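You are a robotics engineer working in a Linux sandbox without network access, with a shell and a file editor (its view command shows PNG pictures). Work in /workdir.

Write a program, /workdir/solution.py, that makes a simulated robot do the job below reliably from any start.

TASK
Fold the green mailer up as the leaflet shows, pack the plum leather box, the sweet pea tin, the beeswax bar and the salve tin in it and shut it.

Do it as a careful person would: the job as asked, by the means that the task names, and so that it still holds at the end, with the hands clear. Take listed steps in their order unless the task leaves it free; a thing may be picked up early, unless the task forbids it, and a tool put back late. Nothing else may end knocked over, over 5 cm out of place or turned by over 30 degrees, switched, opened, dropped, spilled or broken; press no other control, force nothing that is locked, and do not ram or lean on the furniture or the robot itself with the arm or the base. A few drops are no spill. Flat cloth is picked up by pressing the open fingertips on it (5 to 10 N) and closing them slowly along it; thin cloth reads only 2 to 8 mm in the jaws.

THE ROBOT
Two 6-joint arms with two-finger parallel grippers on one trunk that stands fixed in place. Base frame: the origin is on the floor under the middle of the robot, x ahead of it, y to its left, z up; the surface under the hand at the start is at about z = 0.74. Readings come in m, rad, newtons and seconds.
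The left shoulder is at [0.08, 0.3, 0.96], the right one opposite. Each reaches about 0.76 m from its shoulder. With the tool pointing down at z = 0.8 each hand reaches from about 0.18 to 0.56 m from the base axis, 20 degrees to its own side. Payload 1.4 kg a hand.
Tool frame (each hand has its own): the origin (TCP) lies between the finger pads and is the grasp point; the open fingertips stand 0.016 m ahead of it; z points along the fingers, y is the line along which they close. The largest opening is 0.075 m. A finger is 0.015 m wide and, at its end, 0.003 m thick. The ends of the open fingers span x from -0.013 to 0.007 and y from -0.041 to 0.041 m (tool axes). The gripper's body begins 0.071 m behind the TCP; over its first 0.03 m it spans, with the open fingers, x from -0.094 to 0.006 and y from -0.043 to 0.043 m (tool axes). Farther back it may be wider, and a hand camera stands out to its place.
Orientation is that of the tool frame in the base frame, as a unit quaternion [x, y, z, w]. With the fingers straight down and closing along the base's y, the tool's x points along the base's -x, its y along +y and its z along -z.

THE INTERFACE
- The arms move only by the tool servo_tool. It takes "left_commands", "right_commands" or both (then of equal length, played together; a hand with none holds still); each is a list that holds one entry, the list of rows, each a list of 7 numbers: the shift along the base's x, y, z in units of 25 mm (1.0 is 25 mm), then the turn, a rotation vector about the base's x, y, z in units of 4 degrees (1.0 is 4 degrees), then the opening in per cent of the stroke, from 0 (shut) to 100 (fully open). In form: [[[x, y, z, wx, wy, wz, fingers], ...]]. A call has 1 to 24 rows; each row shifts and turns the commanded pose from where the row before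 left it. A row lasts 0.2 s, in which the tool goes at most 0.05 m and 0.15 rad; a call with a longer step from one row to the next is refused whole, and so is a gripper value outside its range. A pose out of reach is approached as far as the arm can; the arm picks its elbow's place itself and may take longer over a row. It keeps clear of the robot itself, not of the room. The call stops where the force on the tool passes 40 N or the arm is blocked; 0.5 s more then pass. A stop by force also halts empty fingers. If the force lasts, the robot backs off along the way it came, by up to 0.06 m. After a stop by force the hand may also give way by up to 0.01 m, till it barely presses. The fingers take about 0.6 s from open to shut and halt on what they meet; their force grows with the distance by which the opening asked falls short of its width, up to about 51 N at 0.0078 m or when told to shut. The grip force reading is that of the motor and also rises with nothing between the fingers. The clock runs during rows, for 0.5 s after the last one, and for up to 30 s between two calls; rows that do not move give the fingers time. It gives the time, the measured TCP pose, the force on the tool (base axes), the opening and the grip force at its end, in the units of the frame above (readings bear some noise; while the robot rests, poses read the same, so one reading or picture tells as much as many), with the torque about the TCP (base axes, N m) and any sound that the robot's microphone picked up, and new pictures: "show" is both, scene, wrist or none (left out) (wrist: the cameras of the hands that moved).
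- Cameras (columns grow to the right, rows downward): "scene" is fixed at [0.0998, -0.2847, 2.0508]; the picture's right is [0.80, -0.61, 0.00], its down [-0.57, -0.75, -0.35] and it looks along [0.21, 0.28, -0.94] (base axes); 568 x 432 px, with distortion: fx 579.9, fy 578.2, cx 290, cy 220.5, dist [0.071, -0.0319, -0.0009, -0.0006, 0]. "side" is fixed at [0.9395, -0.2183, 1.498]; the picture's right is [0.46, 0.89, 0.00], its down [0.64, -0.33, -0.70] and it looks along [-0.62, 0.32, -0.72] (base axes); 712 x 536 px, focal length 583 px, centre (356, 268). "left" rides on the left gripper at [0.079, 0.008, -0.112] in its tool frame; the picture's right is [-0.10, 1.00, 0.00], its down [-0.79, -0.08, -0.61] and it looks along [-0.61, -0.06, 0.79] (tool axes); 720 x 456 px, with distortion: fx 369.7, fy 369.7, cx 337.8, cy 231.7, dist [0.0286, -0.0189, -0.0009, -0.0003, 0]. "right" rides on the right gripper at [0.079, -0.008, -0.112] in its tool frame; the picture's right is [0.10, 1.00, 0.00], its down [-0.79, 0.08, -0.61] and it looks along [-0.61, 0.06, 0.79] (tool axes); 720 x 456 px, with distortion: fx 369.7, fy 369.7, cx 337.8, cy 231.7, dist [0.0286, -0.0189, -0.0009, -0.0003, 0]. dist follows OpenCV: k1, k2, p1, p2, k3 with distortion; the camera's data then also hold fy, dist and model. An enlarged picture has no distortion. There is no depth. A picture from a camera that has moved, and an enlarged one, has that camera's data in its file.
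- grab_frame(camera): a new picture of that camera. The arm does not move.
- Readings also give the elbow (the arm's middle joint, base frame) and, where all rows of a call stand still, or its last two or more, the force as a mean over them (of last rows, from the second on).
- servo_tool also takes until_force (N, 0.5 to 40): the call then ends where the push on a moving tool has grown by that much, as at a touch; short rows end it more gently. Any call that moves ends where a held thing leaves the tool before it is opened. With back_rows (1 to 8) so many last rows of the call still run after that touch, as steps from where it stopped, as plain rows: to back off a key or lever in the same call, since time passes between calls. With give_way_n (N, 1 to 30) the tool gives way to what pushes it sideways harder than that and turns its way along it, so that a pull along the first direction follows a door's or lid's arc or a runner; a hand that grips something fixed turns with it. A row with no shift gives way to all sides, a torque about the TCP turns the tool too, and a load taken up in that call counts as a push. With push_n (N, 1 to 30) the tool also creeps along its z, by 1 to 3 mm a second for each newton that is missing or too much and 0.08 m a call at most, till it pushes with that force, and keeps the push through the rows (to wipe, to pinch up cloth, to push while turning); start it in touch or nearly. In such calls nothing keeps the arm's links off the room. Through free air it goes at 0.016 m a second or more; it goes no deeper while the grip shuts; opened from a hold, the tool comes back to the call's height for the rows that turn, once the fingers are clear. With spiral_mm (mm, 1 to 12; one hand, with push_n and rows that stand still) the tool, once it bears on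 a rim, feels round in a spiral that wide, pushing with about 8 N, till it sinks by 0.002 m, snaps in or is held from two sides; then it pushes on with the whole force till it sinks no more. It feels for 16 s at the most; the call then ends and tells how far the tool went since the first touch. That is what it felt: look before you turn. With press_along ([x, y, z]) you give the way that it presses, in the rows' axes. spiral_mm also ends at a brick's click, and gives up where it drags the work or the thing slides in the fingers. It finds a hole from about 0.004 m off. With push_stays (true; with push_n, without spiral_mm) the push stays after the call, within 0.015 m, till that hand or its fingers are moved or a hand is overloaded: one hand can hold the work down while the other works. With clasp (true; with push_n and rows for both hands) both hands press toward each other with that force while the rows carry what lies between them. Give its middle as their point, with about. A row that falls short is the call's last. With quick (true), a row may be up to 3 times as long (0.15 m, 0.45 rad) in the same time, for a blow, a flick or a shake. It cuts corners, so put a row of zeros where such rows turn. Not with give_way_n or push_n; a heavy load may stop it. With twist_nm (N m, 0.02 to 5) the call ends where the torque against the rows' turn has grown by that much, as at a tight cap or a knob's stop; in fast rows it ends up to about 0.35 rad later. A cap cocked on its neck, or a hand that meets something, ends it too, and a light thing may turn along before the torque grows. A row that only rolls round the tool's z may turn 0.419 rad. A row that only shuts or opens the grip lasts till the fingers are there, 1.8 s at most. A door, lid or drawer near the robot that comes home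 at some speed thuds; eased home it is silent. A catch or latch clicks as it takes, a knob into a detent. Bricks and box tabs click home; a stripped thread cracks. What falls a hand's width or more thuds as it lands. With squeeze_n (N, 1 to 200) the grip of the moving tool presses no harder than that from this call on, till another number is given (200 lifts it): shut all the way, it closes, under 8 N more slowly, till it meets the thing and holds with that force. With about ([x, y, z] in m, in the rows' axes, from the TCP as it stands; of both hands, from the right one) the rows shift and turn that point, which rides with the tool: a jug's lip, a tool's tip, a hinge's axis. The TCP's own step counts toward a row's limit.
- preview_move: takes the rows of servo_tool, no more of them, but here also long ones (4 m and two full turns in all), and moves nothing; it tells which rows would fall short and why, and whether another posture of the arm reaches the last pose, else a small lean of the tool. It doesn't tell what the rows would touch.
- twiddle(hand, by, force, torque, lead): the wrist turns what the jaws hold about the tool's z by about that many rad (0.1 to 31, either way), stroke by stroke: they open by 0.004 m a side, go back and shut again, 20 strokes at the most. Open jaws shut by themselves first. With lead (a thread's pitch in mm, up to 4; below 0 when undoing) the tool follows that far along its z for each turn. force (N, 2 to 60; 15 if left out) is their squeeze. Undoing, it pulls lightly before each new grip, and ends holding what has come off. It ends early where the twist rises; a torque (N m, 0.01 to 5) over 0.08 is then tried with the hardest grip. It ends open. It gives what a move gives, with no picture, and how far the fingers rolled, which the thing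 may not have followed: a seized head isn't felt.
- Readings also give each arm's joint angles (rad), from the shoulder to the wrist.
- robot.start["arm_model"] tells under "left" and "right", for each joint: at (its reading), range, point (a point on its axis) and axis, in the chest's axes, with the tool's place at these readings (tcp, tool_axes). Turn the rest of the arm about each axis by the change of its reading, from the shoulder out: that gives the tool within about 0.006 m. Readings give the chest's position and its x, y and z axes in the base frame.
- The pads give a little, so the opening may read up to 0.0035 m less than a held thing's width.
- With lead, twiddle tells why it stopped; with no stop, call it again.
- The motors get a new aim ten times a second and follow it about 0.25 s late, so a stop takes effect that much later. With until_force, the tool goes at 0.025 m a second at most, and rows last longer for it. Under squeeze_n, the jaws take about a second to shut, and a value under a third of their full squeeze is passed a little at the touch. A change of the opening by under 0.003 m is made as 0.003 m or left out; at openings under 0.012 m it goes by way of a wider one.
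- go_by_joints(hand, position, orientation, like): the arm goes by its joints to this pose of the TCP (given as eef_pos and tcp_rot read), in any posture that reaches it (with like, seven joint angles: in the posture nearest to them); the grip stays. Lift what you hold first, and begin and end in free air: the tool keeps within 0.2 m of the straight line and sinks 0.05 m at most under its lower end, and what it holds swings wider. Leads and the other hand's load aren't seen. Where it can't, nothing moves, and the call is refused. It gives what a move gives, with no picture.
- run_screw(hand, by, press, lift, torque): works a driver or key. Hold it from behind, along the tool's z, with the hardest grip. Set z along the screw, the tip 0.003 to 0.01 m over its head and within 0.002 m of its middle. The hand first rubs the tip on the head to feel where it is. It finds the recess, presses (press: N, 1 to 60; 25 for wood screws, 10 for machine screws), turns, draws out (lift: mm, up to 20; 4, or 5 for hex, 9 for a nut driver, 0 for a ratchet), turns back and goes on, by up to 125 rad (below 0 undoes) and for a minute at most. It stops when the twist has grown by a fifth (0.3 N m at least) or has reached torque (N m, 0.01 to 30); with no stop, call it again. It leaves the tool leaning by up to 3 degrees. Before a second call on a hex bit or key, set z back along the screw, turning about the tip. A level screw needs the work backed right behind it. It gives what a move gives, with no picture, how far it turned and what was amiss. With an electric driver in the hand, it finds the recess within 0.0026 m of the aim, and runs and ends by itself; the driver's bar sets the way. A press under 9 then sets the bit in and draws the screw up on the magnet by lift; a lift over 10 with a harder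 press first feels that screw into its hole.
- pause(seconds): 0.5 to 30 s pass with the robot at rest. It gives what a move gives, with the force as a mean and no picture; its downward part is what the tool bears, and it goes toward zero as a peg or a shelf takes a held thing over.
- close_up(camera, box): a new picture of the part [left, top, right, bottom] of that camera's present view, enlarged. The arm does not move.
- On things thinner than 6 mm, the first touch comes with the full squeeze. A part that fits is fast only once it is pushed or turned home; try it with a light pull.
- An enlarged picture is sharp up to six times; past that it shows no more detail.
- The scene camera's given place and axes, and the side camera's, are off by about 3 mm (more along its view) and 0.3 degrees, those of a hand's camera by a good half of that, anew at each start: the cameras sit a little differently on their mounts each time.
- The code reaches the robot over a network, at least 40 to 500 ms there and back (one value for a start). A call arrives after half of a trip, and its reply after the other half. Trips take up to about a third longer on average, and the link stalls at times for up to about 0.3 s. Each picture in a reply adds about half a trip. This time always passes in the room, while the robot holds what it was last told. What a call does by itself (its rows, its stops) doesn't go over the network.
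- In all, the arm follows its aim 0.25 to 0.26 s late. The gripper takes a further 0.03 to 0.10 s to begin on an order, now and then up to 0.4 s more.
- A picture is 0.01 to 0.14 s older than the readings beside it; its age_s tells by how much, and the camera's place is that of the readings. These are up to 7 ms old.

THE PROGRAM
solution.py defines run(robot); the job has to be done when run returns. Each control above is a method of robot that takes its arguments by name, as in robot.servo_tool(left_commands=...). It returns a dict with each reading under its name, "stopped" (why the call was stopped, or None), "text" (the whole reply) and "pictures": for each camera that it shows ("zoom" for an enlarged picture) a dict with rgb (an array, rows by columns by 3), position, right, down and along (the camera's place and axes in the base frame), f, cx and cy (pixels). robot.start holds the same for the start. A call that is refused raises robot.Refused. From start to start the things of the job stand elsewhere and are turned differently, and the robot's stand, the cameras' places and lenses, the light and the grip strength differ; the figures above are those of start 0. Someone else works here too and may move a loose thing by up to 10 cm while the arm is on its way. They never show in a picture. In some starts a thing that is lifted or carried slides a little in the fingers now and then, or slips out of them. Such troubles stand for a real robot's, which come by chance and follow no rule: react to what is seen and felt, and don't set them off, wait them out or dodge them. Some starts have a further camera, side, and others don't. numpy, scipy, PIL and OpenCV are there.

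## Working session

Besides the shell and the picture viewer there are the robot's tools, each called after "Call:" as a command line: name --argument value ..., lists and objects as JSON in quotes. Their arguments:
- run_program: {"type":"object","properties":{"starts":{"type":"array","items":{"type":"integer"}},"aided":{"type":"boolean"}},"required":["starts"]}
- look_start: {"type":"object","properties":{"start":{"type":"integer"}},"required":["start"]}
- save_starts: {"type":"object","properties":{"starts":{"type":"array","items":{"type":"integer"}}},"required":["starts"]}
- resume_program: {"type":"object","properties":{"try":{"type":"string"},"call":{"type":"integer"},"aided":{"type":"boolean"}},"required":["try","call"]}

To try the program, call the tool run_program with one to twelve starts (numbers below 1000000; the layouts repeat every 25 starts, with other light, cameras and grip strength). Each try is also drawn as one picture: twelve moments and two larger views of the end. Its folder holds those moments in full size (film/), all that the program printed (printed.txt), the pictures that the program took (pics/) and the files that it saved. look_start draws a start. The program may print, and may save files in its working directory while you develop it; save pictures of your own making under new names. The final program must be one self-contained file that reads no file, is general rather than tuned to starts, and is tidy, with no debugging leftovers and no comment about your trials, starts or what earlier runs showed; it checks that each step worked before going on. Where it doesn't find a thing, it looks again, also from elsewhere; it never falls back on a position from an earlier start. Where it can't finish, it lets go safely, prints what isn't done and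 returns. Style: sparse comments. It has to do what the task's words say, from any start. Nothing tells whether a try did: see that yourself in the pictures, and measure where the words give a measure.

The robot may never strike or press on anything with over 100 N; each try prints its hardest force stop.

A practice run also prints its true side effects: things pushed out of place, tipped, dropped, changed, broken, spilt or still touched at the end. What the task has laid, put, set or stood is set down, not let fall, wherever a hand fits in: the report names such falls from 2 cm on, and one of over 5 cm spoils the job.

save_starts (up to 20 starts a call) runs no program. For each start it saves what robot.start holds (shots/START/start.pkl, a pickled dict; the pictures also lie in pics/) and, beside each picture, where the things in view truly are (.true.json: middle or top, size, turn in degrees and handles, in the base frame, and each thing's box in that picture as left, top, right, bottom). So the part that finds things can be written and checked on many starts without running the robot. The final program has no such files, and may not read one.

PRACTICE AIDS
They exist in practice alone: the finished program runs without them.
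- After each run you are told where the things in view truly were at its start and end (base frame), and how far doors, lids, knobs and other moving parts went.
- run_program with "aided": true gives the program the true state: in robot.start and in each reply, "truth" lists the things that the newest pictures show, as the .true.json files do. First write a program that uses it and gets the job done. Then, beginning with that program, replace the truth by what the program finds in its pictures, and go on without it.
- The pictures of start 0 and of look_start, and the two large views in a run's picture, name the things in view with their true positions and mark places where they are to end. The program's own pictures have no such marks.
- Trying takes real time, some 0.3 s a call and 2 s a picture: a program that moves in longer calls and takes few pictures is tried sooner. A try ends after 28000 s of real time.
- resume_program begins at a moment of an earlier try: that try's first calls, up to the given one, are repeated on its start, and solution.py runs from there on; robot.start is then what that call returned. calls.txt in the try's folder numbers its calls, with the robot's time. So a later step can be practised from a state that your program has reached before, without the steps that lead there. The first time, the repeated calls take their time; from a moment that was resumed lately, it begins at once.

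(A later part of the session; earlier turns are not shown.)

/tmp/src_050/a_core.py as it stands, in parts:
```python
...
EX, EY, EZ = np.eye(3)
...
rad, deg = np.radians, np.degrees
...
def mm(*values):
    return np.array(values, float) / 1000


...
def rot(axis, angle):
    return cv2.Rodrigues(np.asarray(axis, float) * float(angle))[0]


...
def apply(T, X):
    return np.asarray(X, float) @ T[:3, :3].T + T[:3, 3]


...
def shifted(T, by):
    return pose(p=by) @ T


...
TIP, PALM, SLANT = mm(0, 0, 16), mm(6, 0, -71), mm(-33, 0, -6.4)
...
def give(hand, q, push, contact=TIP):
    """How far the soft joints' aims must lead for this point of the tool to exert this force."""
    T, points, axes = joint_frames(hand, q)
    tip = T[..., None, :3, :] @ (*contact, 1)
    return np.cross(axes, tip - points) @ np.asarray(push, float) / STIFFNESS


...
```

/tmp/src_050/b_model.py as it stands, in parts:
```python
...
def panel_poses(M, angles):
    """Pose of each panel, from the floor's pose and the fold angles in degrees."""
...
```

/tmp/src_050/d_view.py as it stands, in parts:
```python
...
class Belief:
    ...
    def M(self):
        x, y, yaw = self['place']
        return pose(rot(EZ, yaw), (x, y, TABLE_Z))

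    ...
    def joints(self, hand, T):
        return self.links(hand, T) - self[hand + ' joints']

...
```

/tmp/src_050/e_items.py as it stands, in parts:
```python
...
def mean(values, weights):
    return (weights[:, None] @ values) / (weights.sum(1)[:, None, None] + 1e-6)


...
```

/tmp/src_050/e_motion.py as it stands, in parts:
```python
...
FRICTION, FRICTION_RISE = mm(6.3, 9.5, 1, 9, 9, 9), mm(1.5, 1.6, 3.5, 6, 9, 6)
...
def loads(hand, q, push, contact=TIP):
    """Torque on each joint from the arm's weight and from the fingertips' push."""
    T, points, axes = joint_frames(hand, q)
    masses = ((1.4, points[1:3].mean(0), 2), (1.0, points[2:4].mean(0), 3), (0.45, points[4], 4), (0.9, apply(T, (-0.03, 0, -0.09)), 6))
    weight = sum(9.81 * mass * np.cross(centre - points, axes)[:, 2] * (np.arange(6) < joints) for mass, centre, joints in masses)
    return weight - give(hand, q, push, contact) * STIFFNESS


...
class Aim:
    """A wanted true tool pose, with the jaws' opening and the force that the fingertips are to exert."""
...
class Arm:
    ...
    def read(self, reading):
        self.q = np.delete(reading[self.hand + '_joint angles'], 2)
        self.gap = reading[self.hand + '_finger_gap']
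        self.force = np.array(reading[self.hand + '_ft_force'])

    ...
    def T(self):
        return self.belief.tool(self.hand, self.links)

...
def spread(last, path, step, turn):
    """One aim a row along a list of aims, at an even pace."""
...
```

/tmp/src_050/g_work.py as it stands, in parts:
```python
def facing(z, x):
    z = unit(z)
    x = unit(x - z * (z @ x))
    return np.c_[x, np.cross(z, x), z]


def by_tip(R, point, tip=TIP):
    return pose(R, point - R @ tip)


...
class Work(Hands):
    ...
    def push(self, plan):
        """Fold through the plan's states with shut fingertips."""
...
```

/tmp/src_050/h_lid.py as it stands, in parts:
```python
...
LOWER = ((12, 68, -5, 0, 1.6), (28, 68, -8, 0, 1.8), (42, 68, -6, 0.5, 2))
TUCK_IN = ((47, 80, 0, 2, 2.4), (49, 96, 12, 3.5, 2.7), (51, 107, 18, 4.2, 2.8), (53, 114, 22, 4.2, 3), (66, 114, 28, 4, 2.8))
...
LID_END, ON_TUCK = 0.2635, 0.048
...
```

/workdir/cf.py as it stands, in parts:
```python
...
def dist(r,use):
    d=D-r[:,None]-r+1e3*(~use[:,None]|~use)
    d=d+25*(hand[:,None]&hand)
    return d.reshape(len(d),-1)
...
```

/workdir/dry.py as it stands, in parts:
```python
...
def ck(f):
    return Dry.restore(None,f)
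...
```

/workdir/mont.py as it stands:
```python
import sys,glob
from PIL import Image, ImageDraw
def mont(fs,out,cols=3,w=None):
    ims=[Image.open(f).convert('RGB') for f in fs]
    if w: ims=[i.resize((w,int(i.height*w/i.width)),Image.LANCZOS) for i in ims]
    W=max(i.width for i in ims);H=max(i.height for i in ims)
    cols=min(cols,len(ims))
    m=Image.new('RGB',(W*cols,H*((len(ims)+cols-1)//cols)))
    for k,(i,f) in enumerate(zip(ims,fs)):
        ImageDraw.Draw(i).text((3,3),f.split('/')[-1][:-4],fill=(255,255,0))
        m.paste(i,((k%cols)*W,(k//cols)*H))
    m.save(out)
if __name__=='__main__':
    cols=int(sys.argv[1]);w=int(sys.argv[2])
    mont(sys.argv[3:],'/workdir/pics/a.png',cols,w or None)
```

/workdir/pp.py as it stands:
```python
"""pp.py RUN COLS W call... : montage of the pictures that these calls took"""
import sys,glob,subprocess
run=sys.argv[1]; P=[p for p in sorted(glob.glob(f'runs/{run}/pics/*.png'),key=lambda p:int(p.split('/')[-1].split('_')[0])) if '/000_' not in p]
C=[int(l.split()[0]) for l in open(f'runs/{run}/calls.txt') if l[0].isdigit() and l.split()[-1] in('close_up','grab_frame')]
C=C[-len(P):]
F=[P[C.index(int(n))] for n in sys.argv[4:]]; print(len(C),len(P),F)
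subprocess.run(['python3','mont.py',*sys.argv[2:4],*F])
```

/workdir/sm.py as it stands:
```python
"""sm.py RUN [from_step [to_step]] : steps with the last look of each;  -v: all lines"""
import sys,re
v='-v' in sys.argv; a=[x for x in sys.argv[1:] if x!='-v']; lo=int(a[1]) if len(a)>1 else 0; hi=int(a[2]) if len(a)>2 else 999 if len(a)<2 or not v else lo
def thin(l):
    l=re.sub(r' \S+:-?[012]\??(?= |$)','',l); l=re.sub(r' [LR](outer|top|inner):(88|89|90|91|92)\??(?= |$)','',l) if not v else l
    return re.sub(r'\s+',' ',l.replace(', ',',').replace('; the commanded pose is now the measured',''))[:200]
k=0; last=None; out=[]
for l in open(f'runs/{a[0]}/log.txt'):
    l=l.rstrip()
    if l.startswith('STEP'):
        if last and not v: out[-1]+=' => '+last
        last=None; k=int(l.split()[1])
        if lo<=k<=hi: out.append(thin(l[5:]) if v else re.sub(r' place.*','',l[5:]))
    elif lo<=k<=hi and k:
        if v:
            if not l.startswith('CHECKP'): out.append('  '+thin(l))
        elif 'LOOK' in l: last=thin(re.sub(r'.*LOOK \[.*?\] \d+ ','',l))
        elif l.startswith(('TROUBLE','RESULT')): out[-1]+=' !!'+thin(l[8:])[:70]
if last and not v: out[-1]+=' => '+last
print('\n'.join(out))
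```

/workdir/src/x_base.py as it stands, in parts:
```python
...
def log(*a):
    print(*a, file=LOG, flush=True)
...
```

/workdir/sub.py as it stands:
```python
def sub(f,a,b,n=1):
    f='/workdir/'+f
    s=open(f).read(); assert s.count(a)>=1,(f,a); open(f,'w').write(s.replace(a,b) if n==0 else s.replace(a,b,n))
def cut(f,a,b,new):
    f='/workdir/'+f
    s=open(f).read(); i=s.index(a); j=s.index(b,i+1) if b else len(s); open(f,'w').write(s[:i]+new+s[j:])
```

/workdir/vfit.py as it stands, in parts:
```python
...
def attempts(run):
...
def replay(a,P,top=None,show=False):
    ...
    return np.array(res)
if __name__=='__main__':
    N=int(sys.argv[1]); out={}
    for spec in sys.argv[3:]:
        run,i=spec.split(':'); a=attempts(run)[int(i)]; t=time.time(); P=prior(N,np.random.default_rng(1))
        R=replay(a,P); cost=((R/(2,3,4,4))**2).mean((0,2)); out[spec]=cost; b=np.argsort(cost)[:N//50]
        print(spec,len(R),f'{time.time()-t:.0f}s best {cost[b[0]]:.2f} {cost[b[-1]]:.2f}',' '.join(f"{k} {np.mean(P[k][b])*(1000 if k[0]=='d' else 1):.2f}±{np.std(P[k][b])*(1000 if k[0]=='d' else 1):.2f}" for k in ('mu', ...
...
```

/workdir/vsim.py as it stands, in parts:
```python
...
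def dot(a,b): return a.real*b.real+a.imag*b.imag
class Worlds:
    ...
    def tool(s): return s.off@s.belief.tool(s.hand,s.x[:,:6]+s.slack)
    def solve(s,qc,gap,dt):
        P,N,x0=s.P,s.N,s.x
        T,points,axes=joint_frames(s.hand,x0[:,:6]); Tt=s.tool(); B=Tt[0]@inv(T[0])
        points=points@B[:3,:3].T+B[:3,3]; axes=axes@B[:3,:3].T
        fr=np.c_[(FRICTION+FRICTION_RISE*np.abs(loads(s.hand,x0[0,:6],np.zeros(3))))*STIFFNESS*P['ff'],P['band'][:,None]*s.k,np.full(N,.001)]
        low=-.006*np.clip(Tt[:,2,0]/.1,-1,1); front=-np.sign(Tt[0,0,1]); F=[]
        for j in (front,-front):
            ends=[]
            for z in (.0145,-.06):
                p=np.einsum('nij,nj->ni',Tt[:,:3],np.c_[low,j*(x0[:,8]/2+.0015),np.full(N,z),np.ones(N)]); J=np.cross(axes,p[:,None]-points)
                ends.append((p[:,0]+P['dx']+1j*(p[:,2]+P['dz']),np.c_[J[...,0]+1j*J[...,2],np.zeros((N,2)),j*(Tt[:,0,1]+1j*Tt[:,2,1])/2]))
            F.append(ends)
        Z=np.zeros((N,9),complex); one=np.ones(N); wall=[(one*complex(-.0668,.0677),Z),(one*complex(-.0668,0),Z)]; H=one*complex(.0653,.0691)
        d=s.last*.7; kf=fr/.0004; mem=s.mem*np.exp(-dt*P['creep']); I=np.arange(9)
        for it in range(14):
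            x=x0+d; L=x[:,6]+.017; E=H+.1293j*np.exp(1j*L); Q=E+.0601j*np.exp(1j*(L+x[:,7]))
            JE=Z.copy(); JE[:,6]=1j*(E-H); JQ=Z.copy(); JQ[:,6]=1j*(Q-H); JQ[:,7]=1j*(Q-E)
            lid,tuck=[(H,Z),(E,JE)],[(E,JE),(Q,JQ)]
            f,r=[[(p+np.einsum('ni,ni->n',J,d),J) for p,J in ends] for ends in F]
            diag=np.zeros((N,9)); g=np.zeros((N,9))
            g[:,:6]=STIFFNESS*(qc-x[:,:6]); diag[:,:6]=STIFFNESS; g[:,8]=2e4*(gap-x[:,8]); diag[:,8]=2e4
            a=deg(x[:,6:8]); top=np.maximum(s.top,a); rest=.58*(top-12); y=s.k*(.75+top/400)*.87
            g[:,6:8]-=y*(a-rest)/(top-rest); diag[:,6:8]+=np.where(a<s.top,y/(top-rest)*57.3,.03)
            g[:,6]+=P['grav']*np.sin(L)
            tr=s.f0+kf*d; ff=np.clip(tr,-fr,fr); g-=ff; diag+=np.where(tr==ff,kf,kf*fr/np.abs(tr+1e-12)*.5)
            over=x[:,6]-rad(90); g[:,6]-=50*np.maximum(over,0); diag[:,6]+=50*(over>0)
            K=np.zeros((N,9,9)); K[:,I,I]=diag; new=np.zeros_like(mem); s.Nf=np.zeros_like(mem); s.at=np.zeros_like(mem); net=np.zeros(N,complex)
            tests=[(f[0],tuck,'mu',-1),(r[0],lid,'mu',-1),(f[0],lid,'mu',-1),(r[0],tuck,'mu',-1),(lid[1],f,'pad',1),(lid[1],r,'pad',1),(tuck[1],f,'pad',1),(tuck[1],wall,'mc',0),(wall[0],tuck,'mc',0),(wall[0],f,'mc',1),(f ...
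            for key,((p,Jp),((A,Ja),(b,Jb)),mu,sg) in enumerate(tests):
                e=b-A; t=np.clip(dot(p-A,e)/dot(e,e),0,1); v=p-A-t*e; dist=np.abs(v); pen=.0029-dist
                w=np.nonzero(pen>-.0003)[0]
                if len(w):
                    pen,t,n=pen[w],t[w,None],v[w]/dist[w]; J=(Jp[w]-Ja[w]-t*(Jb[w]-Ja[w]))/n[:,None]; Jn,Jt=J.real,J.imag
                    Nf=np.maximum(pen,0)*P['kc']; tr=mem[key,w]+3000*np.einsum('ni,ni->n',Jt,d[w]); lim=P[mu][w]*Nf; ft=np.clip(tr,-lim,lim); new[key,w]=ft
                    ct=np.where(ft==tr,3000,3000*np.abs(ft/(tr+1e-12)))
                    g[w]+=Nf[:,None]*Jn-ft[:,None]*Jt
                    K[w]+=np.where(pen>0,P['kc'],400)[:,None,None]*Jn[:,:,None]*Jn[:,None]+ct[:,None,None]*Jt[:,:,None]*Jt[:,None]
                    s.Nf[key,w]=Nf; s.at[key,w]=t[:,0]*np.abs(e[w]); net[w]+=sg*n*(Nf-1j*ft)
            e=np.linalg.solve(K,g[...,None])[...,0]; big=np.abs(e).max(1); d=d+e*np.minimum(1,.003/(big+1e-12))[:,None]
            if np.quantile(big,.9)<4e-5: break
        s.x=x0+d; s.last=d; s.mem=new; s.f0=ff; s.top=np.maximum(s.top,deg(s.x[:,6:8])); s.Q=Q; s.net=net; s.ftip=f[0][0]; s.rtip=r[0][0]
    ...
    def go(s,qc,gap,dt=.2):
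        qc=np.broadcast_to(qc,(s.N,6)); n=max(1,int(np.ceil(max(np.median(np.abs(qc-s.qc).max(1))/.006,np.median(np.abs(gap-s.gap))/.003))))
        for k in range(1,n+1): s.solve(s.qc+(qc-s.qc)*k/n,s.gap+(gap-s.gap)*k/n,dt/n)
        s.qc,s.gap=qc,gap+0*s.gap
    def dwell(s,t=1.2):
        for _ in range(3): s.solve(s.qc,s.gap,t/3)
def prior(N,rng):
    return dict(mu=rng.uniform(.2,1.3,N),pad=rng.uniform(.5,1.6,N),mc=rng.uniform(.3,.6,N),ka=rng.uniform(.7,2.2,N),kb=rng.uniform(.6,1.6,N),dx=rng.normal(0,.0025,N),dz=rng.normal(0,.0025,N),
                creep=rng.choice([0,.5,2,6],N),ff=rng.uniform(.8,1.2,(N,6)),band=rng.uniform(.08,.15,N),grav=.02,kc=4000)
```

```bash
cd /workdir; cat > t3.py <<'E'
exec(open('/workdir/vfit.py').read().replace("__name__=='__main__'","0"))
np.set_printoptions(suppress=True,precision=1,linewidth=220)
for cfg in (dict(mu=.35,pad=1.6,ka=1.4,kb=1.1,creep=0),dict(mu=.5,pad=2,ka=1.8,kb=1.3,creep=0),dict(mu=1.2,pad=1.2,ka=1.4,kb=1.2,creep=20)):
    run,i='050_start211',0; a=attempts(run)[int(i)]; print(cfg)
    P=prior(2,np.random.default_rng(1)); 
    for k,v in {**cfg,'dx':0,'dz':0}.items(): P[k][:]=v
    replay(a,P,show=True)
E
python3 t3.py; python3 sm.py 050_start211 27 28 -v | sed -E 's/ ?[LR](be|fe|inner|outer|top):[-0-9?()]+//g' | cut -c1-150 | tail -22; ls runs/050_start211/film
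```

```text
{'mu': 0.35, 'pad': 1.6, 'ka': 1.4, 'kb': 1.1, 'creep': 0}
(47.0, 86.0) [40. 92.] [8. 6.] N [2.6 0.  0.  0.  0.  0.  0.  0.  0.  0.  0.  0. ] at [53.  0.] ft [0.7 0. ] (1.3-2.4j)
(50.0, 102.0) [ 40. 109.] [10.  9.] N [2.9 0.  0.  0.  0.  0.  0.  0.  0.  0.  0.  0. ] at [56.  0.] ft [1. 0.] (2-2.3j)
(51.0, 114.0) [ 39. 118.] [10. 12.] N [3.  0.  0.  0.  0.  0.  0.5 0.  0.  0.  0.  0. ] at [58.  0.] ft [1. 0.] (2.1-2.8j)
(50.0, 120.0) [ 40. 122.] [10. 14.] N [3.3 0.  0.  0.  0.  0.  0.7 0.  0.  0.  0.  0. ] at [58.  0.] ft [0.9 0. ] (2.3-3j)
(47.0, 127.0) [ 54. 121.] [-5. -0.] N [2.7 0.  0.  0.  0.  0.  0.9 0.  0.  0.  0.  0. ] at [59.  0.] ft [0.5 0. ] (2.5-2.4j)
(49.0, 127.0) [ 57. 119.] [-7. -3.] N [2.6 2.4 0.  0.  0.  0.  0.5 0.  0.  0.  0.  0. ] at [58. 75.] ft [-0.4  0.2] (1.1-2.5j)
(51.0, 127.0) [ 59. 119.] [-6. -3.] N [2.6 3.7 0.  0.  0.  0.  0.3 0.  0.  0.  0.  0. ] at [58. 75.] ft [-0.9  1.2] (-0.3-2.3j)
(40.0, 110.0) [82. 96.] [-37. -30.] N [0.  2.7 0.  0.  0.  0.  0.  1.3 0.  0.  0.  0. ] at [ 0. 85.] ft [0.  0.3] (-0.6-2.7j)
{'mu': 0.5, 'pad': 2, 'ka': 1.8, 'kb': 1.3, 'creep': 0}
(47.0, 86.0) [40. 90.] [8. 8.] N [3.1 0.  0.  0.  0.  0.  0.  0.  0.  0.  0.  0. ] at [53.  0.] ft [0.9 0. ] (1.3-2.9j)
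(50.0, 102.0) [ 41. 106.] [ 9. 11.] N [3.8 0.  0.  0.  0.  0.  0.  0.  0.  0.  0.  0. ] at [54.  0.] ft [1.7 0. ] (2.3-3.5j)
(51.0, 114.0) [ 40. 115.] [ 8. 13.] N [3.9 0.  0.  0.  0.  0.  0.  0.  0.  0.  0.  0. ] at [55.  0.] ft [1.9 0. ] (2.8-3.3j)
(50.0, 120.0) [ 39. 120.] [ 9. 16.] N [4.  0.  0.  0.  0.  0.  0.3 0.  0.  0.  0.  0. ] at [58.  0.] ft [2. 0.] (2.7-3.7j)
(47.0, 127.0) [ 53. 120.] [-5.  2.] N [3.6 0.  0.  0.  0.  0.  0.6 0.  0.  0.  0.  0. ] at [58.  0.] ft [1.5 0. ] (2.9-3.1j)
(49.0, 127.0) [ 57. 118.] [-8. -2.] N [3.1 2.4 0.  0.  0.  0.  0.1 0.  0.  0.  0.  0. ] at [58. 76.] ft [0.8 0. ] (1.7-3.2j)
(51.0, 127.0) [ 59. 118.] [-7. -2.] N [3.  3.7 0.  0.  0.  0.  0.  0.  0.  0.  0.  0. ] at [58. 76.] ft [0.1 1. ] (0.3-3j)
(40.0, 110.0) [ 75. 100.] [-27. -23.] N [0.  4.3 0.  0.  0.  0.  0.  1.9 0.  0.  0.  0. ] at [ 0. 78.] ft [0.  0.3] (-1.4-4j)
{'mu': 1.2, 'pad': 1.2, 'ka': 1.4, 'kb': 1.2, 'creep': 20}
(47.0, 86.0) [42. 88.] [6. 6.] N [2.6 0.  0.  0.  0.  0.  0.  0.  0.  0.  0.  0. ] at [51.  0.] ft [0.1 0. ] (1.6-2j)
(50.0, 102.0) [ 41. 106.] [7. 8.] N [3.5 0.1 0.  0.  0.  0.  0.  0.  0.  0.  0.  0. ] at [56. 85.] ft [0.6 0. ] (2.5-2.5j)
(51.0, 114.0) [ 40. 116.] [ 8. 10.] N [2.8 0.7 0.  0.  0.  0.  1.1 0.  0.  0.  0.  0. ] at [59. 85.] ft [ 0. -0.] (2.6-2.5j)
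(50.0, 120.0) [ 40. 122.] [ 9. 13.] N [1.9 1.5 0.  0.  0.  0.  1.7 0.  0.  0.  0.  0. ] at [60. 84.] ft [ 0.1 -0. ] (2.1-2.4j)
(47.0, 127.0) [ 37. 112.] [10. 12.] N [0.  5.4 0.  0.  0.  0.  3.5 0.  0.  0.  0.  0. ] at [ 0. 76.] ft [ 0.  -0.1] (-0.8-2.3j)
(49.0, 127.0) [ 38. 110.] [11. 12.] N [0.  7.4 0.  0.  0.  0.  4.2 0.  0.  0.  0.  0. ] at [ 0. 74.] ft [ 0. -0.] (-1.9-2.8j)
(51.0, 127.0) [ 40. 108.] [11. 12.] N [0.  9.3 0.  0.  0.  0.  5.1 0.  0.  0.  0.  0. ] at [ 0. 74.] ft [0. 0.] (-2.8-3.2j)
(40.0, 110.0) [29. 69.] [-46. -39.] N [0. 0. 0. 0. 0. 0. 0. 0. 0. 0. 0. 0.] at [0. 0.] ft [0. 0.] 0j
   lead [-17.5 -1.3 -9.1]
   MID 448 796s dM [0.9,-2.9] -0.1 Lwing:89 Rwing:92? back:91(88) front:90(88) lid:49(1) tuck:127(49)
   force right [ 0.3 0.1 -4.5] ff [ 4. 0. -2.8]
  449 798s r [-17,30,95] e[25,5,15] F[4,2,3] g57
   lead [-20. -4.5 -13.5]
   MID 450 798s dM [0.9,-2.9] -0.1 Lwing:89 Rwing:92? back:91(88) front:90(88) lid:51(1) tuck:127(49)
   force right [-0.4 -0. -5.5] ff [ 4. 0. -2.8]
  451 801s r [-17,30,106] e[34,4,27] F[-2,-3,10] g71
   MID 452 801s dM [-0.1,-2.9] -0.1 Lwing:89 Rwing:92? back:91(88) front:90(88) lid:40(1) tuck:110(49
   force right [ -1.8 2.5 -15.7] ff [ 0. 0. -3.5]
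  453 805s r [-52,21,166] e[2,-5,-3] F[0,0,0] g70 stopped in row 13 (right hand): the held thing left the tool; the commanded pose is now th
  455 807s l [77,49,10] e[2,-2,5] F[4,-1,13] g5
  456 808s r [-52,22,168] e[2,-4,-1] F[-1,-2,-2] g70
   LOOK [230,75] 460 808s dM [-39.9,-4.8] 0.3 Lwing:89 Rwing:92 back:90(88) front:90? lid:22(79) tuck
28 press the lid home 1 place [ 0.405 -0.007 0.705] left back
  461 818s r [-1,-32,152] e[14,-7,15] F[0,-2,7] g66
   LOOK [66,4] 462 818s dM [-35.4,36.2] -80.7 tilt46 Lwing:89 Rwing:92 back:90?(88) front:90(88) lid:
   LOOK [314,49] 466 818s dM [-50.8,36.9] -89.4 tilt46 Lwing:89(117) Rwing:92 back:90?(89) front:90(8
  TROUBLE Failure('the mailer has moved')
  467 833s l [85,35,27] e[-1,0,-3] F[-9,-2,2] g6
  468 836s r [-94,-22,185] e[0,-4,-6] F[6,4,0] g65
   LOOK [388,36] 472 836s dM [-93.4,46.5] -96.9 tilt4 Lwing:89(126) Rwing:92 back:89(92) front:90(17)
00_0s.png
01_36s.png
02_76s.png
03_101s.png
04_144s.png
05_202s.png
06_270s.png
07_396s.png
08_491s.png
09_613s.png
10_851s.png
11_896s.png
```

```bash
cd /workdir; python3 - <<'E'
import json,glob,re
for s in (200,201,205,208,210,211,213,215,217,220,223):
    print(s, len(glob.glob(f'runs/050_start{s}/pics/*side*')))
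E
python3 pp.py 050_start211 3 520 437 441 443 445 449 451
```

```text
200 2
201 2
205 2
208 2
210 2
211 2
213 2
215 2
217 2
220 2
223 2Traceback (most recent call last):
  File "/workdir/pp.py", line 6, in <module>
    F=[P[C.index(int(n))] for n in sys.argv[4:]]; print(len(C),len(P),F)
         ~~~~~~~^^^^^^^^
ValueError: 437 is not in list
```

View /workdir/pics/a.png

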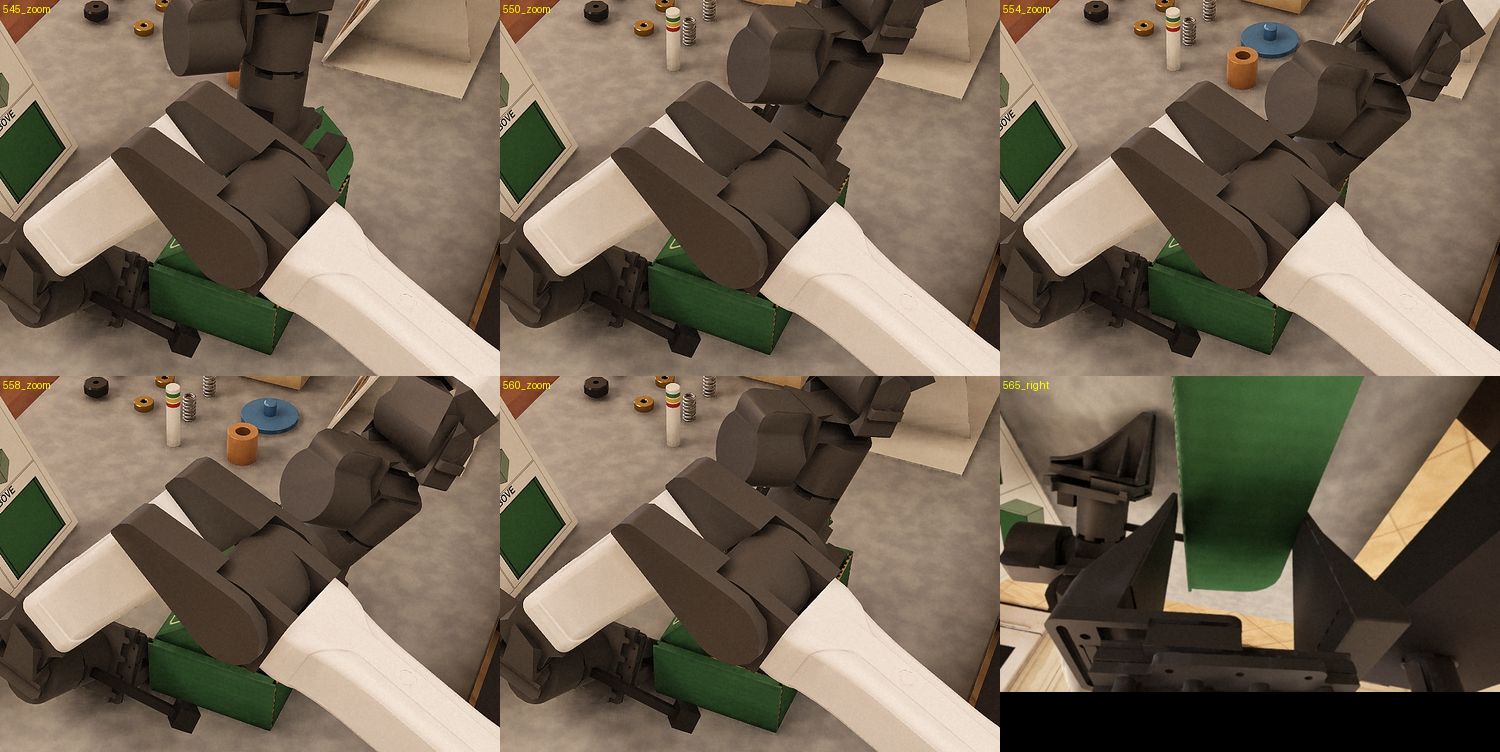

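```bash
cd /workdir; python3 - <<'E'
from sub import *
f='vsim.py'
sub(f,"for z in (.0145,-.06):","for z in (.016,-.06):")
sub(f,"j*(x0[:,8]/2+.0015)","j*x0[:,8]/2")
cut(f,"            tests=[","                w=np.nonzero","""            n1,n2=-np.exp(1j*L)*-1,np.exp(1j*(L+x[:,7])); c=.0014
            lo,to=[(H+c*n1,Z),(E+c*n1,JE)],[(E+c*n2,JE),(Q+c*n2+c*1j*n2,JQ)]
            tests=[(f[0],to,'mu',-1,-1),(r[0],lo,'mu',-1,-1),(f[0],lo,'mu',-1,-1),(r[0],to,'mu',-1,-1),(to[0],f,'pad',1,-1),(lo[1],r,'pad',1,1),(to[1],f,'pad',1,-1),
                   (tuck[1],wall,'mc',0,0),(wall[0],tuck,'mc',0,0),(wall[0],fb,'mc',1,0),(fb[0],wall,'mc',-1,0)]
            geo=[]
            for (p,Jp),((A,Ja),(b,Jb)),mu,sg,side in tests:
                e=b-A; t=dot(p-A,e)/dot(e,e)
                if side: n=side*1j*e/np.abs(e); pen=-dot(p-A,n); pen=np.where((t>=0)&(t<=1)&(pen<.005),pen,-1)
                else: t=np.clip(t,0,1); v=p-A-t*e; n=v/np.abs(v); pen=.0029-np.abs(v)
                geo.append([e,t,n,pen])
            a,b=geo[0][3],geo[6][3]; both=(a>0)&(b>0); geo[0][3]=np.where(both&(a>b),-1,a); geo[6][3]=np.where(both&(a<=b),-1,b)
            for key,(((p,Jp),((A,Ja),(b,Jb)),mu,sg,side),(e,t,nn,pen)) in enumerate(zip(tests,geo)):
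""")
sub(f,"pen,t,n=pen[w],t[w,None],v[w]/dist[w]","pen,t,n=pen[w],t[w,None],nn[w]")
sub(f,"            diag=np.zeros((N,9)); g","            u=(f[1][0]-f[0][0])/.076; fb=[(f[0][0]+u*(.0015+.0015j),f[0][1]),(f[1][0]+u*.009j,f[1][1])]\n            diag=np.zeros((N,9)); g")
sub(f,"            K=np.zeros((N,9,9)); K","            over=x[:,7]-rad(P['stop']); g[:,7]-=12*np.maximum(over,0); diag[:,7]+=12*(over>0)\n            K=np.zeros((N,9,9)); K")
sub(f,"grav=.02,kc=4000)","grav=.02,kc=8000,stop=np.full(N,170.))")
sub(f,"creep=rng.choice([0,.5,2,6],N)","creep=rng.choice([0,1,3,10],N)")
sub('vfit.py',"P=prior(N,np.random.default_rng(1))\n","P=prior(N,np.random.default_rng(1)); P['stop'][:]=114.5 if '217' in run else 170\n")
E
sed -i 's/for cfg in .*/for cfg in (dict(mu=.45,pad=1.2,ka=1.0,kb=1.1,creep=0),dict(mu=.45,pad=.45,ka=1.0,kb=1.1,creep=0),dict(mu=1,pad=1,ka=1,kb=1.1,creep=8)):/' t3.py; python3 t3.py
```

```text
{'mu': 0.45, 'pad': 1.2, 'ka': 1.0, 'kb': 1.1, 'creep': 0}
(47.0, 86.0) [44. 87.] [5. 5.] N [2.6 0.  0.  0.  0.  0.  0.  0.  0.  0.  0.  0. ] at [48.  0.] ft [0.1 0. ] (1.7-2j)
(50.0, 102.0) [ 45. 105.] [5. 6.] N [3.3 0.  0.  0.  0.  0.  0.  0.  0.  0.  0.  0. ] at [50.  0.] ft [0.8 0. ] (2.5-2.3j)
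(51.0, 114.0) [ 45. 115.] [5. 9.] N [3.6 0.  0.  0.  0.  0.  0.  0.  0.  0.  0.  0. ] at [50.  0.] ft [1.4 0. ] (2.9-2.5j)
(50.0, 120.0) [ 45. 120.] [4. 9.] N [3.3 0.  0.  0.  0.  0.  0.  0.  0.  0.  0.  0. ] at [53.  0.] ft [1.4 0. ] (2.8-2.2j)
(47.0, 127.0) [ 46. 122.] [2. 4.] N [0.  2.8 0.  0.  0.  0.  2.1 0.  0.  0.  0.  0. ] at [ 0. 73.] ft [ 0.  -1.1] (1.6-3.1j)
(49.0, 127.0) [ 48. 122.] [2. 5.] N [0.  5.3 0.  0.  0.  0.  3.2 0.  0.  0.  0.  0. ] at [ 0. 72.] ft [ 0.  -0.5] (-0.1-2.9j)
(51.0, 127.0) [ 50. 121.] [3. 5.] N [0. 7. 0. 0. 0. 0. 4. 0. 0. 0. 0. 0.] at [ 0. 72.] ft [0. 0.] (-1.4-2.8j)
(40.0, 110.0) [ 46. 106.] [-5.  3.] N [ 0.  17.   0.   0.   0.   0.   8.5  0.   0.   0.   0.   0. ] at [ 0. 73.] ft [ 0.  -6.6] (-0.1-9.4j)
{'mu': 0.45, 'pad': 0.45, 'ka': 1.0, 'kb': 1.1, 'creep': 0}
(47.0, 86.0) [44. 87.] [5. 5.] N [2.6 0.  0.  0.  0.  0.  0.  0.  0.  0.  0.  0. ] at [48.  0.] ft [0.1 0. ] (1.7-2j)
(50.0, 102.0) [ 45. 105.] [5. 6.] N [3.3 0.  0.  0.  0.  0.  0.  0.  0.  0.  0.  0. ] at [50.  0.] ft [0.8 0. ] (2.5-2.3j)
(51.0, 114.0) [ 45. 115.] [5. 9.] N [3.6 0.  0.  0.  0.  0.  0.  0.  0.  0.  0.  0. ] at [50.  0.] ft [1.4 0. ] (2.9-2.5j)
(50.0, 120.0) [ 45. 120.] [4. 9.] N [3.3 0.  0.  0.  0.  0.  0.  0.  0.  0.  0.  0. ] at [53.  0.] ft [1.4 0. ] (2.8-2.2j)
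(47.0, 127.0) [ 37. 116.] [11. 12.] N [0.  4.7 0.  0.  0.  0.  3.1 0.  0.  0.  0.  0. ] at [ 0. 74.] ft [ 0. -2.] (0.6-3.6j)
(49.0, 127.0) [ 39. 115.] [10. 13.] N [0.  7.5 0.  0.  0.  0.  4.5 0.  0.  0.  0.  0. ] at [ 0. 74.] ft [ 0.  -1.6] (-1-3.5j)
(51.0, 127.0) [ 41. 114.] [10. 13.] N [0.  9.4 0.  0.  0.  0.  5.4 0.  0.  0.  0.  0. ] at [ 0. 73.] ft [ 0.  -1.1] (-2.2-3.5j)
(40.0, 110.0) [ 38. 100.] [ 3. 11.] N [ 0.  17.2  0.   0.   0.   0.   9.8  0.   0.   0.   0.   0. ] at [ 0. 74.] ft [ 0.  -7.7] (-0.4-10.6j)
{'mu': 1, 'pad': 1, 'ka': 1, 'kb': 1.1, 'creep': 8}
(47.0, 86.0) [45. 86.] [4. 5.] N [2.7 0.  0.  0.  0.  0.  0.  0.  0.  0.  0.  0. ] at [47.  0.] ft [0. 0.] (1.8-2j)
(50.0, 102.0) [ 45. 104.] [5. 6.] N [3.4 0.  0.  0.  0.  0.  0.  0.  0.  0.  0.  0. ] at [50.  0.] ft [0.4 0. ] (2.8-2j)
(51.0, 114.0) [ 44. 115.] [5. 8.] N [3.3 0.  0.  0.  0.  0.  0.  0.  0.  0.  0.  0. ] at [53.  0.] ft [0.9 0. ] (2.7-2j)
(50.0, 120.0) [ 44. 120.] [ 5. 10.] N [3.3 1.1 0.  0.  0.  0.  0.  0.  0.  0.  0.  0. ] at [56. 83.] ft [ 0.4 -0. ] (2.3-2.1j)
(47.0, 127.0) [ 54. 122.] [-5. -2.] N [3.  1.9 0.  0.  0.  0.  0.  0.  0.  0.  0.  0. ] at [60. 74.] ft [ 0. -0.] (1.9-1.8j)
(49.0, 127.0) [ 57. 121.] [-6. -3.] N [2.8 3.  0.  0.  0.  0.  0.  0.  0.  0.  0.  0. ] at [59. 73.] ft [-0.4  0.2] (1-2.1j)
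(51.0, 127.0) [ 60. 119.] [-7. -4.] N [2.8 3.8 0.  0.  0.  0.  0.  0.  0.  0.  0.  0. ] at [57. 74.] ft [-1.   0.6] (0.4-2.1j)
(40.0, 110.0) [83. 95.] [-35. -31.] N [0.  1.8 0.  0.  0.  0.  0.  1.3 0.  0.  0.  0. ] at [ 0. 84.] ft [0.  0.3] (-0.5-1.8j)
```

```bash
cd /workdir; export OMP_NUM_THREADS=1 OPENBLAS_NUM_THREADS=1; sed -i 's/ka=rng.uniform(.7,2.2,N),kb=rng.uniform(.6,1.6,N)/ka=rng.uniform(.6,1.7,N),kb=rng.uniform(.7,1.5,N)/; s/pad=rng.uniform(.5,1.6,N)/pad=rng.uniform(.3,1.5,N)/' vsim.py; (timeout 570 python3 vfit.py 1500 fa.pkl 050_start200:0 050_start201:0 050_start208:0 050_start213:0 050_start217:0 050_start217:1 050_start210:0 > fa.txt 2>&1 &) ; timeout 570 python3 vfit.py 1500 fb.pkl 050_start211:0 050_start205:0 050_start223:0 048_start104:0 048_start126:0 050_start223:2 050_start208:1; sleep 20; cat fa.txt
```

```text
050_start211:0 8 34s best 1.25 3.99 mu 0.49±0.22 pad 1.07±0.26 ka 1.13±0.27 kb 1.05±0.19 creep 0.97±1.91 dx 0.30±2.50 dz -1.42±1.94
050_start205:0 7 24s best 0.87 3.01 mu 0.39±0.15 pad 1.06±0.28 ka 0.97±0.26 kb 1.09±0.21 creep 2.27±3.21 dx 0.23±2.14 dz -0.88±3.04
050_start223:0 6 29s best 0.43 0.94 mu 0.65±0.28 pad 0.94±0.37 ka 1.16±0.28 kb 1.15±0.12 creep 5.43±4.09 dx -0.23±1.46 dz -0.47±2.04
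048_start104:0 8 31s best 0.82 1.58 mu 0.93±0.16 pad 0.90±0.38 ka 1.35±0.22 kb 1.20±0.18 creep 1.87±1.09 dx -0.54±1.99 dz -1.59±1.88
048_start126:0 6 27s best 0.56 1.10 mu 1.00±0.15 pad 0.88±0.38 ka 1.38±0.23 kb 1.22±0.14 creep 2.23±1.02 dx -0.59±2.13 dz -0.73±1.97
050_start223:2 5 11s best 0.22 0.55 mu 0.62±0.35 pad 0.88±0.37 ka 0.90±0.15 kb 1.36±0.11 creep 3.20±3.57 dx -2.73±1.29 dz -0.63±2.45
050_start208:1 1 2s best 0.02 0.14 mu 0.74±0.24 pad 0.82±0.29 ka 1.01±0.30 kb 1.29±0.12 creep 2.80±3.76 dx 0.91±0.99 dz 0.90±1.22
050_start200:0 7 27s best 1.10 3.60 mu 0.44±0.26 pad 1.11±0.25 ka 1.05±0.24 kb 1.14±0.21 creep 3.43±4.06 dx -0.28±1.86 dz -0.63±2.92
050_start201:0 8 49s best 3.16 8.63 mu 0.89±0.26 pad 0.92±0.32 ka 1.42±0.18 kb 1.12±0.19 creep 6.93±3.80 dx 2.06±2.18 dz 0.28±1.90
050_start208:0 5 20s best 0.28 0.67 mu 0.68±0.33 pad 0.96±0.36 ka 0.99±0.21 kb 1.14±0.09 creep 6.90±3.86 dx 0.85±1.96 dz -0.39±2.18
050_start213:0 6 24s best 0.32 0.79 mu 0.74±0.28 pad 0.90±0.36 ka 1.39±0.18 kb 1.08±0.16 creep 3.97±3.47 dx 0.89±1.80 dz 0.68±1.60
050_start217:0 5 23s best 0.26 0.43 mu 0.85±0.24 pad 0.81±0.34 ka 0.97±0.25 kb 0.96±0.09 creep 2.67±3.06 dx -0.04±1.63 dz -0.12±1.23
050_start217:1 5 12s best 0.10 0.51 mu 0.46±0.23 pad 0.96±0.32 ka 0.96±0.23 kb 1.27±0.18 creep 3.87±4.42 dx -0.34±2.10 dz -1.18±2.50
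```

```bash
cd /workdir; cat > vopt.py <<'E'
exec(open('/workdir/vsim.py').read())
np.set_printoptions(suppress=True,precision=1,linewidth=220)
W0=ck('050_start211/ck_27.pkl'); HAND='right'; M=W0.belief.M; BEL=W0.belief
def prior2(N,seed,stop=.0):
    rng=np.random.default_rng(seed); P=prior(N,rng)
    P.update(mu=rng.uniform(.35,1.1,N),pad=rng.uniform(.6,1.4,N),ka=rng.uniform(.8,1.55,N),kb=rng.uniform(.9,1.4,N),dx=rng.normal(0,.003,N),dz=rng.normal(-.0005,.003,N),ff=rng.uniform(.6,1.4,(N,6)))
    P['stop']=np.where(rng.random(N)<stop,rng.uniform(112,117,N),170.); return P
class Ctl:
    def __init__(s,aim,state,P):
        q=BEL.joints(HAND,aim.T); lid,tuck=state; s.aim=aim
        s.W=Worlds(HAND,BEL,M,q,aim.gap,state,((lid-3)/.58+12 if lid>5 else 12,tuck/.58+14),P); N=s.W.N
        s.path=np.tile(q,(N,1)); s.way=np.zeros((N,6)); s.lead=np.zeros((N,3)); s.t=0; s.log=[]
    def move(s,path,step,turn,lead=None,rest=0):
        l,at=spread(s.aim,path,step,turn); n=int(np.ceil(l)); l0=s.lead; l1=l0 if lead is None else lead+0*l0
        for k in range(1,n+rest+1):
            u=min(k/n,1); a=at(u); T=np.tile(a.T,(s.W.N,1,1)); T[:,:3,3]+=l0+(l1-l0)*u
            q=BEL.joints(HAND,T); s.way=np.clip(s.way+(q-s.path)/.002,-1,1); s.path=q
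            s.W.go(q+s.way*(FRICTION+FRICTION_RISE*np.abs(loads(HAND,q[0],a.push)))+give(HAND,q[0],a.push),a.gap)
        s.W.dwell(); s.aim,s.lead=a,l1; s.t+=.2*(n+rest)+1
    def miss(s): return s.aim.T[:3,3]-BEL.tool(HAND,s.W.x[:,:6])[:,:3,3]
    def note(s,tag):
        W=s.W; q=lambda v:np.quantile(v,(.05,.5,.95)).round().astype(int)
        s.log.append(f"{tag}: lid{q(deg(W.x[:,6]))} tuck{q(deg(W.x[:,7]))} s1{q(W.at[0][W.Nf[0]>0]*1000) if (W.Nf[0]>0).any() else ''} past {np.mean(W.Nf[6]>.1):.2f} rear {np.mean(W.Nf[1]>.1):.2f} rim {np.mean(W.Nf[7:9].sum(0)>.1):.2f} fw {np.mean(W.Nf[9:11].sum(0)>.1):.2f} Fx{q(W.net.real)} Fz{q(W.net.imag)} miss{q(s.miss()[:,0]*1000)}{q(s.miss()[:,2]*1000)} g{s.aim.gap*1000:.0f}")
def aim_of(middle,across,gap,push,roll=10):
    return Aim(M@by_tip(rot(across,rad(roll))@facing(np.cross(EY,across),-EY),middle+mm(0,20,0),TIP+(.006,0,0)),gap,M[:3,:3]@push)
def frames(lid,tuck): return panel_poses(np.eye(4),{'back':90,'lid':lid,'tuck':tuck})
def wedge(lid,tuck,lean,s1,push,extra=0,slope=15):
    high=np.interp(lid,(0,44),(1,0)); f=frames(lid,tuck); across=rot(EY,-rad(lean+high*slope))@EX
    tip,normal=apply(f['tuck'],(LID_END+s1/1000)*EX),f['lid'][:3,2]
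    gap=min(max((f['lid'][:3,3]-tip)@normal/(across@normal),.03)+.04*high+extra/1000,.073)
    return aim_of(tip+gap/2*across,across,gap,(push[0],0,-push[1]))
def onlid(lid,s2,lean,gap,push):
    across=rot(EY,-rad(lean))@EX; tip=apply(frames(lid,90)['lid'],(LID_END-s2/1000)*EX)
    return aim_of(tip-gap/2000*across,across,gap/1000,(push[0],0,-push[1]))
def stroke(D,state,P):
    lid0,tuck0=state; s1=D['s1'](lid0) if callable(D['s1']) else D['s1']
    keys=[k for k in D['lower'] if k[0]>lid0+5]; nl=len(keys); keys+=D['tuck']
    aims=[wedge(lid0,tuck0,keys[0][2],s1,(0,1))]+[wedge(a,b,lean,s1,(fx,fz),*e) for a,b,lean,fx,fz,*e in keys]
    c=Ctl(Aim(shifted(aims[0].T,.012*EZ),aims[0].gap),state,P)
    c.move(aims[:nl+2],.008,.06); c.note('lowered'); lead=np.zeros((c.W.N,3))
    for k,aim in enumerate(aims[nl+2:]+aims[-1:]*D['again']):
        c.move([aim],.006,.05,lead); lead=np.clip(lead+D['gain']*c.miss(),-.02,.02); c.note(k)
    c.depth=.0677-c.W.Q.imag; c.inside=c.W.Q.real+.0668
    for k,r in enumerate(D['press']):
        c.move([onlid(*r)],.008,.06,lead*D.get('keep',(0,0,0,0))[k]); c.note(f'p{k}')
    W=c.W; c.ok=(W.Q.real>-.0668)&(W.Q.imag<.06)&(W.x[:,6]>rad(74))
    return c
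def test(D,states=((0,50),(20,68),(45,70),(54,48)),N=160,stop=0,show=False,seed=0):
    out=[]
    for st in states:
        c=stroke(D,st,prior2(N,seed,stop)); W=c.W
        if show: print(st); print('\n'.join(c.log))
        out.append(f"{st} ok {c.ok.mean():.2f} top{np.quantile(W.top[:,1],.9):.0f} F{np.quantile(W.Fmin,.1):.1f}/{np.quantile(W.Fmax,.9):.1f}")
    print(' | '.join(out),flush=True)
OLD=dict(s1=48,lower=list(LOWER),tuck=list(TUCK_IN),again=1,gain=.8,press=[(72,40,14,70,(0,3.5)),(82,40,8,70,(0,3.5))])
E
cat > t4.py <<'E'
exec(open('/workdir/vopt.py').read())
t=time.time(); test(OLD,((0,50),),show=True); print(time.time()-t); test(OLD); test(OLD,stop=1)
E
export OMP_NUM_THREADS=1 OPENBLAS_NUM_THREADS=1; python3 t4.py
```

```text
(0, 50)
lowered: lid[20 23 44] tuck[55 64 74] s1[51 53 55] past 0.91 rear 0.96 rim 0.00 fw 0.00 Fx[-1  1  7] Fz[-10  -6  -3] miss[-27 -21  12][-27 -21  -6] g71
0: lid[20 21 41] tuck[57 79 94] s1[51 53 55] past 0.79 rear 0.97 rim 0.00 fw 0.00 Fx[-2 -1  3] Fz[-8 -3 -1] miss[-34 -30  -6][-30 -18  -4] g62
1: lid[27 29 43] tuck[ 56  75 100] s1[51 54 56] past 0.77 rear 0.97 rim 0.01 fw 0.00 Fx[-3 -1  4] Fz[-10  -5   0] miss[-24 -20  -8][-24 -14  -2] g57
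2: lid[29 33 50] tuck[ 56  66 111] s1[50 53 54] past 0.59 rear 0.97 rim 0.01 fw 0.00 Fx[-3  0  5] Fz[-10  -6  -1] miss[-20 -16  -4][-26 -15   3] g53
3: lid[38 45 72] tuck[ 56  65 110] s1[49 50 51] past 0.48 rear 0.97 rim 0.01 fw 0.00 Fx[-2  0  9] Fz[-14  -6  -2] miss[-15  -8   3][-33 -17   9] g58
4: lid[38 56 68] tuck[ 56  59 111] s1[48 48 51] past 0.44 rear 0.97 rim 0.01 fw 0.00 Fx[-1  0  9] Fz[-14  -3  -1] miss[-17  -7   1][-33  -4   5] g58
p0: lid[36 64 74] tuck[ 54  58 100] s1[36 36 36] past 0.42 rear 0.98 rim 0.04 fw 0.00 Fx[-3 -2  4] Fz[-11  -2  -1] miss[-33 -12  -2][-36  -3   6] g70
p1: lid[33 76 85] tuck[53 58 99] s1[31 33 56] past 0.40 rear 0.98 rim 0.08 fw 0.00 Fx[-2 -1  5] Fz[-15  -3  -2] miss[-40  -9   1][-51  -2   5] g70
(0, 50) ok 0.04 top102 F-17.6/29.0
7.593984842300415
(0, 50) ok 0.04 top102 F-17.6/29.0 | (20, 68) ok 0.78 top131 F-2.1/3.7 | (45, 70) ok 0.95 top135 F-2.5/4.3 | (54, 48) ok 0.14 top107 F-1.6/9.0
(0, 50) ok 0.04 top102 F-17.6/29.0 | (20, 68) ok 0.82 top131 F-2.1/5.0 | (45, 70) ok 0.96 top135 F-2.5/4.9 | (54, 48) ok 0.14 top107 F-1.5/9.0
```

```bash
cd /workdir; python3 - <<'E'
from sub import *
sub('vsim.py',"            a,b=geo[0][3],geo[6][3];","            geo[6][3]=np.where(dot(geo[0][0],geo[6][0])<0,geo[6][3],-1); a,b=geo[0][3],geo[6][3];")
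sub('vopt.py',"c=Ctl(Aim(shifted(aims[0].T,.012*EZ),aims[0].gap),state,P)","c=Ctl(Aim(shifted(aims[0].T,.02*EZ),aims[0].gap),state,P)")
E
export OMP_NUM_THREADS=1 OPENBLAS_NUM_THREADS=1; python3 t4.py
```

```text
(0, 50)
lowered: lid[26 33 45] tuck[50 50 75] s1[39 50 54] past 0.00 rear 0.93 rim 0.00 fw 0.00 Fx[-1 -1  2] Fz[-3 -1 -1] miss[-23 -19   2][-7 -2  3] g71
0: lid[26 32 45] tuck[50 50 92] s1[38 51 55] past 0.00 rear 0.95 rim 0.00 fw 0.00 Fx[-2 -1  3] Fz[-3  0  0] miss[-28 -25  -3][-7 -3  2] g62
1: lid[35 40 45] tuck[ 50  50 106] s1[38 51 57] past 0.00 rear 0.95 rim 0.01 fw 0.00 Fx[-3 -2  3] Fz[-3 -1  0] miss[-14 -10  -4][-7 -5 -3] g57
2: lid[40 46 50] tuck[ 50  50 112] s1[41 52 57] past 0.00 rear 0.97 rim 0.01 fw 0.00 Fx[-3 -2  3] Fz[-3 -1  0] miss[-11  -5  -2][-6 -3 -1] g53
3: lid[55 62 68] tuck[ 50  50 110] s1[43 50 53] past 0.01 rear 0.97 rim 0.01 fw 0.00 Fx[-1 -1  3] Fz[-4 -2 -1] miss[-5  1  5][-7 -4  4] g58
4: lid[57 62 67] tuck[ 50  50 111] s1[43 49 54] past 0.01 rear 0.97 rim 0.01 fw 0.00 Fx[-1  0  2] Fz[-4 -2 -1] miss[-5  0  2][-4 -1  3] g58
p0: lid[62 69 75] tuck[50 50 98] s1[40 42 49] past 0.00 rear 0.99 rim 0.05 fw 0.00 Fx[-2 -2 -1] Fz[-3 -2 -1] miss[-13  -8  -2][-4  1  6] g70
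p1: lid[75 81 86] tuck[50 50 80] s1[22 25 32] past 0.00 rear 0.99 rim 0.09 fw 0.00 Fx[-2 -1  0] Fz[-3 -2 -2] miss[-11  -5   0][-4  2  6] g70
(0, 50) ok 0.04 top100 F-18.7/4.8
8.90679669380188
(0, 50) ok 0.04 top100 F-18.7/4.8 | (20, 68) ok 0.78 top131 F-2.1/3.8 | (45, 70) ok 0.95 top135 F-2.5/4.2 | (54, 48) ok 0.14 top108 F-1.6/9.1
(0, 50) ok 0.04 top100 F-18.7/5.3 | (20, 68) ok 0.82 top131 F-2.1/5.0 | (45, 70) ok 0.96 top135 F-2.5/4.9 | (54, 48) ok 0.14 top108 F-1.6/9.1
```

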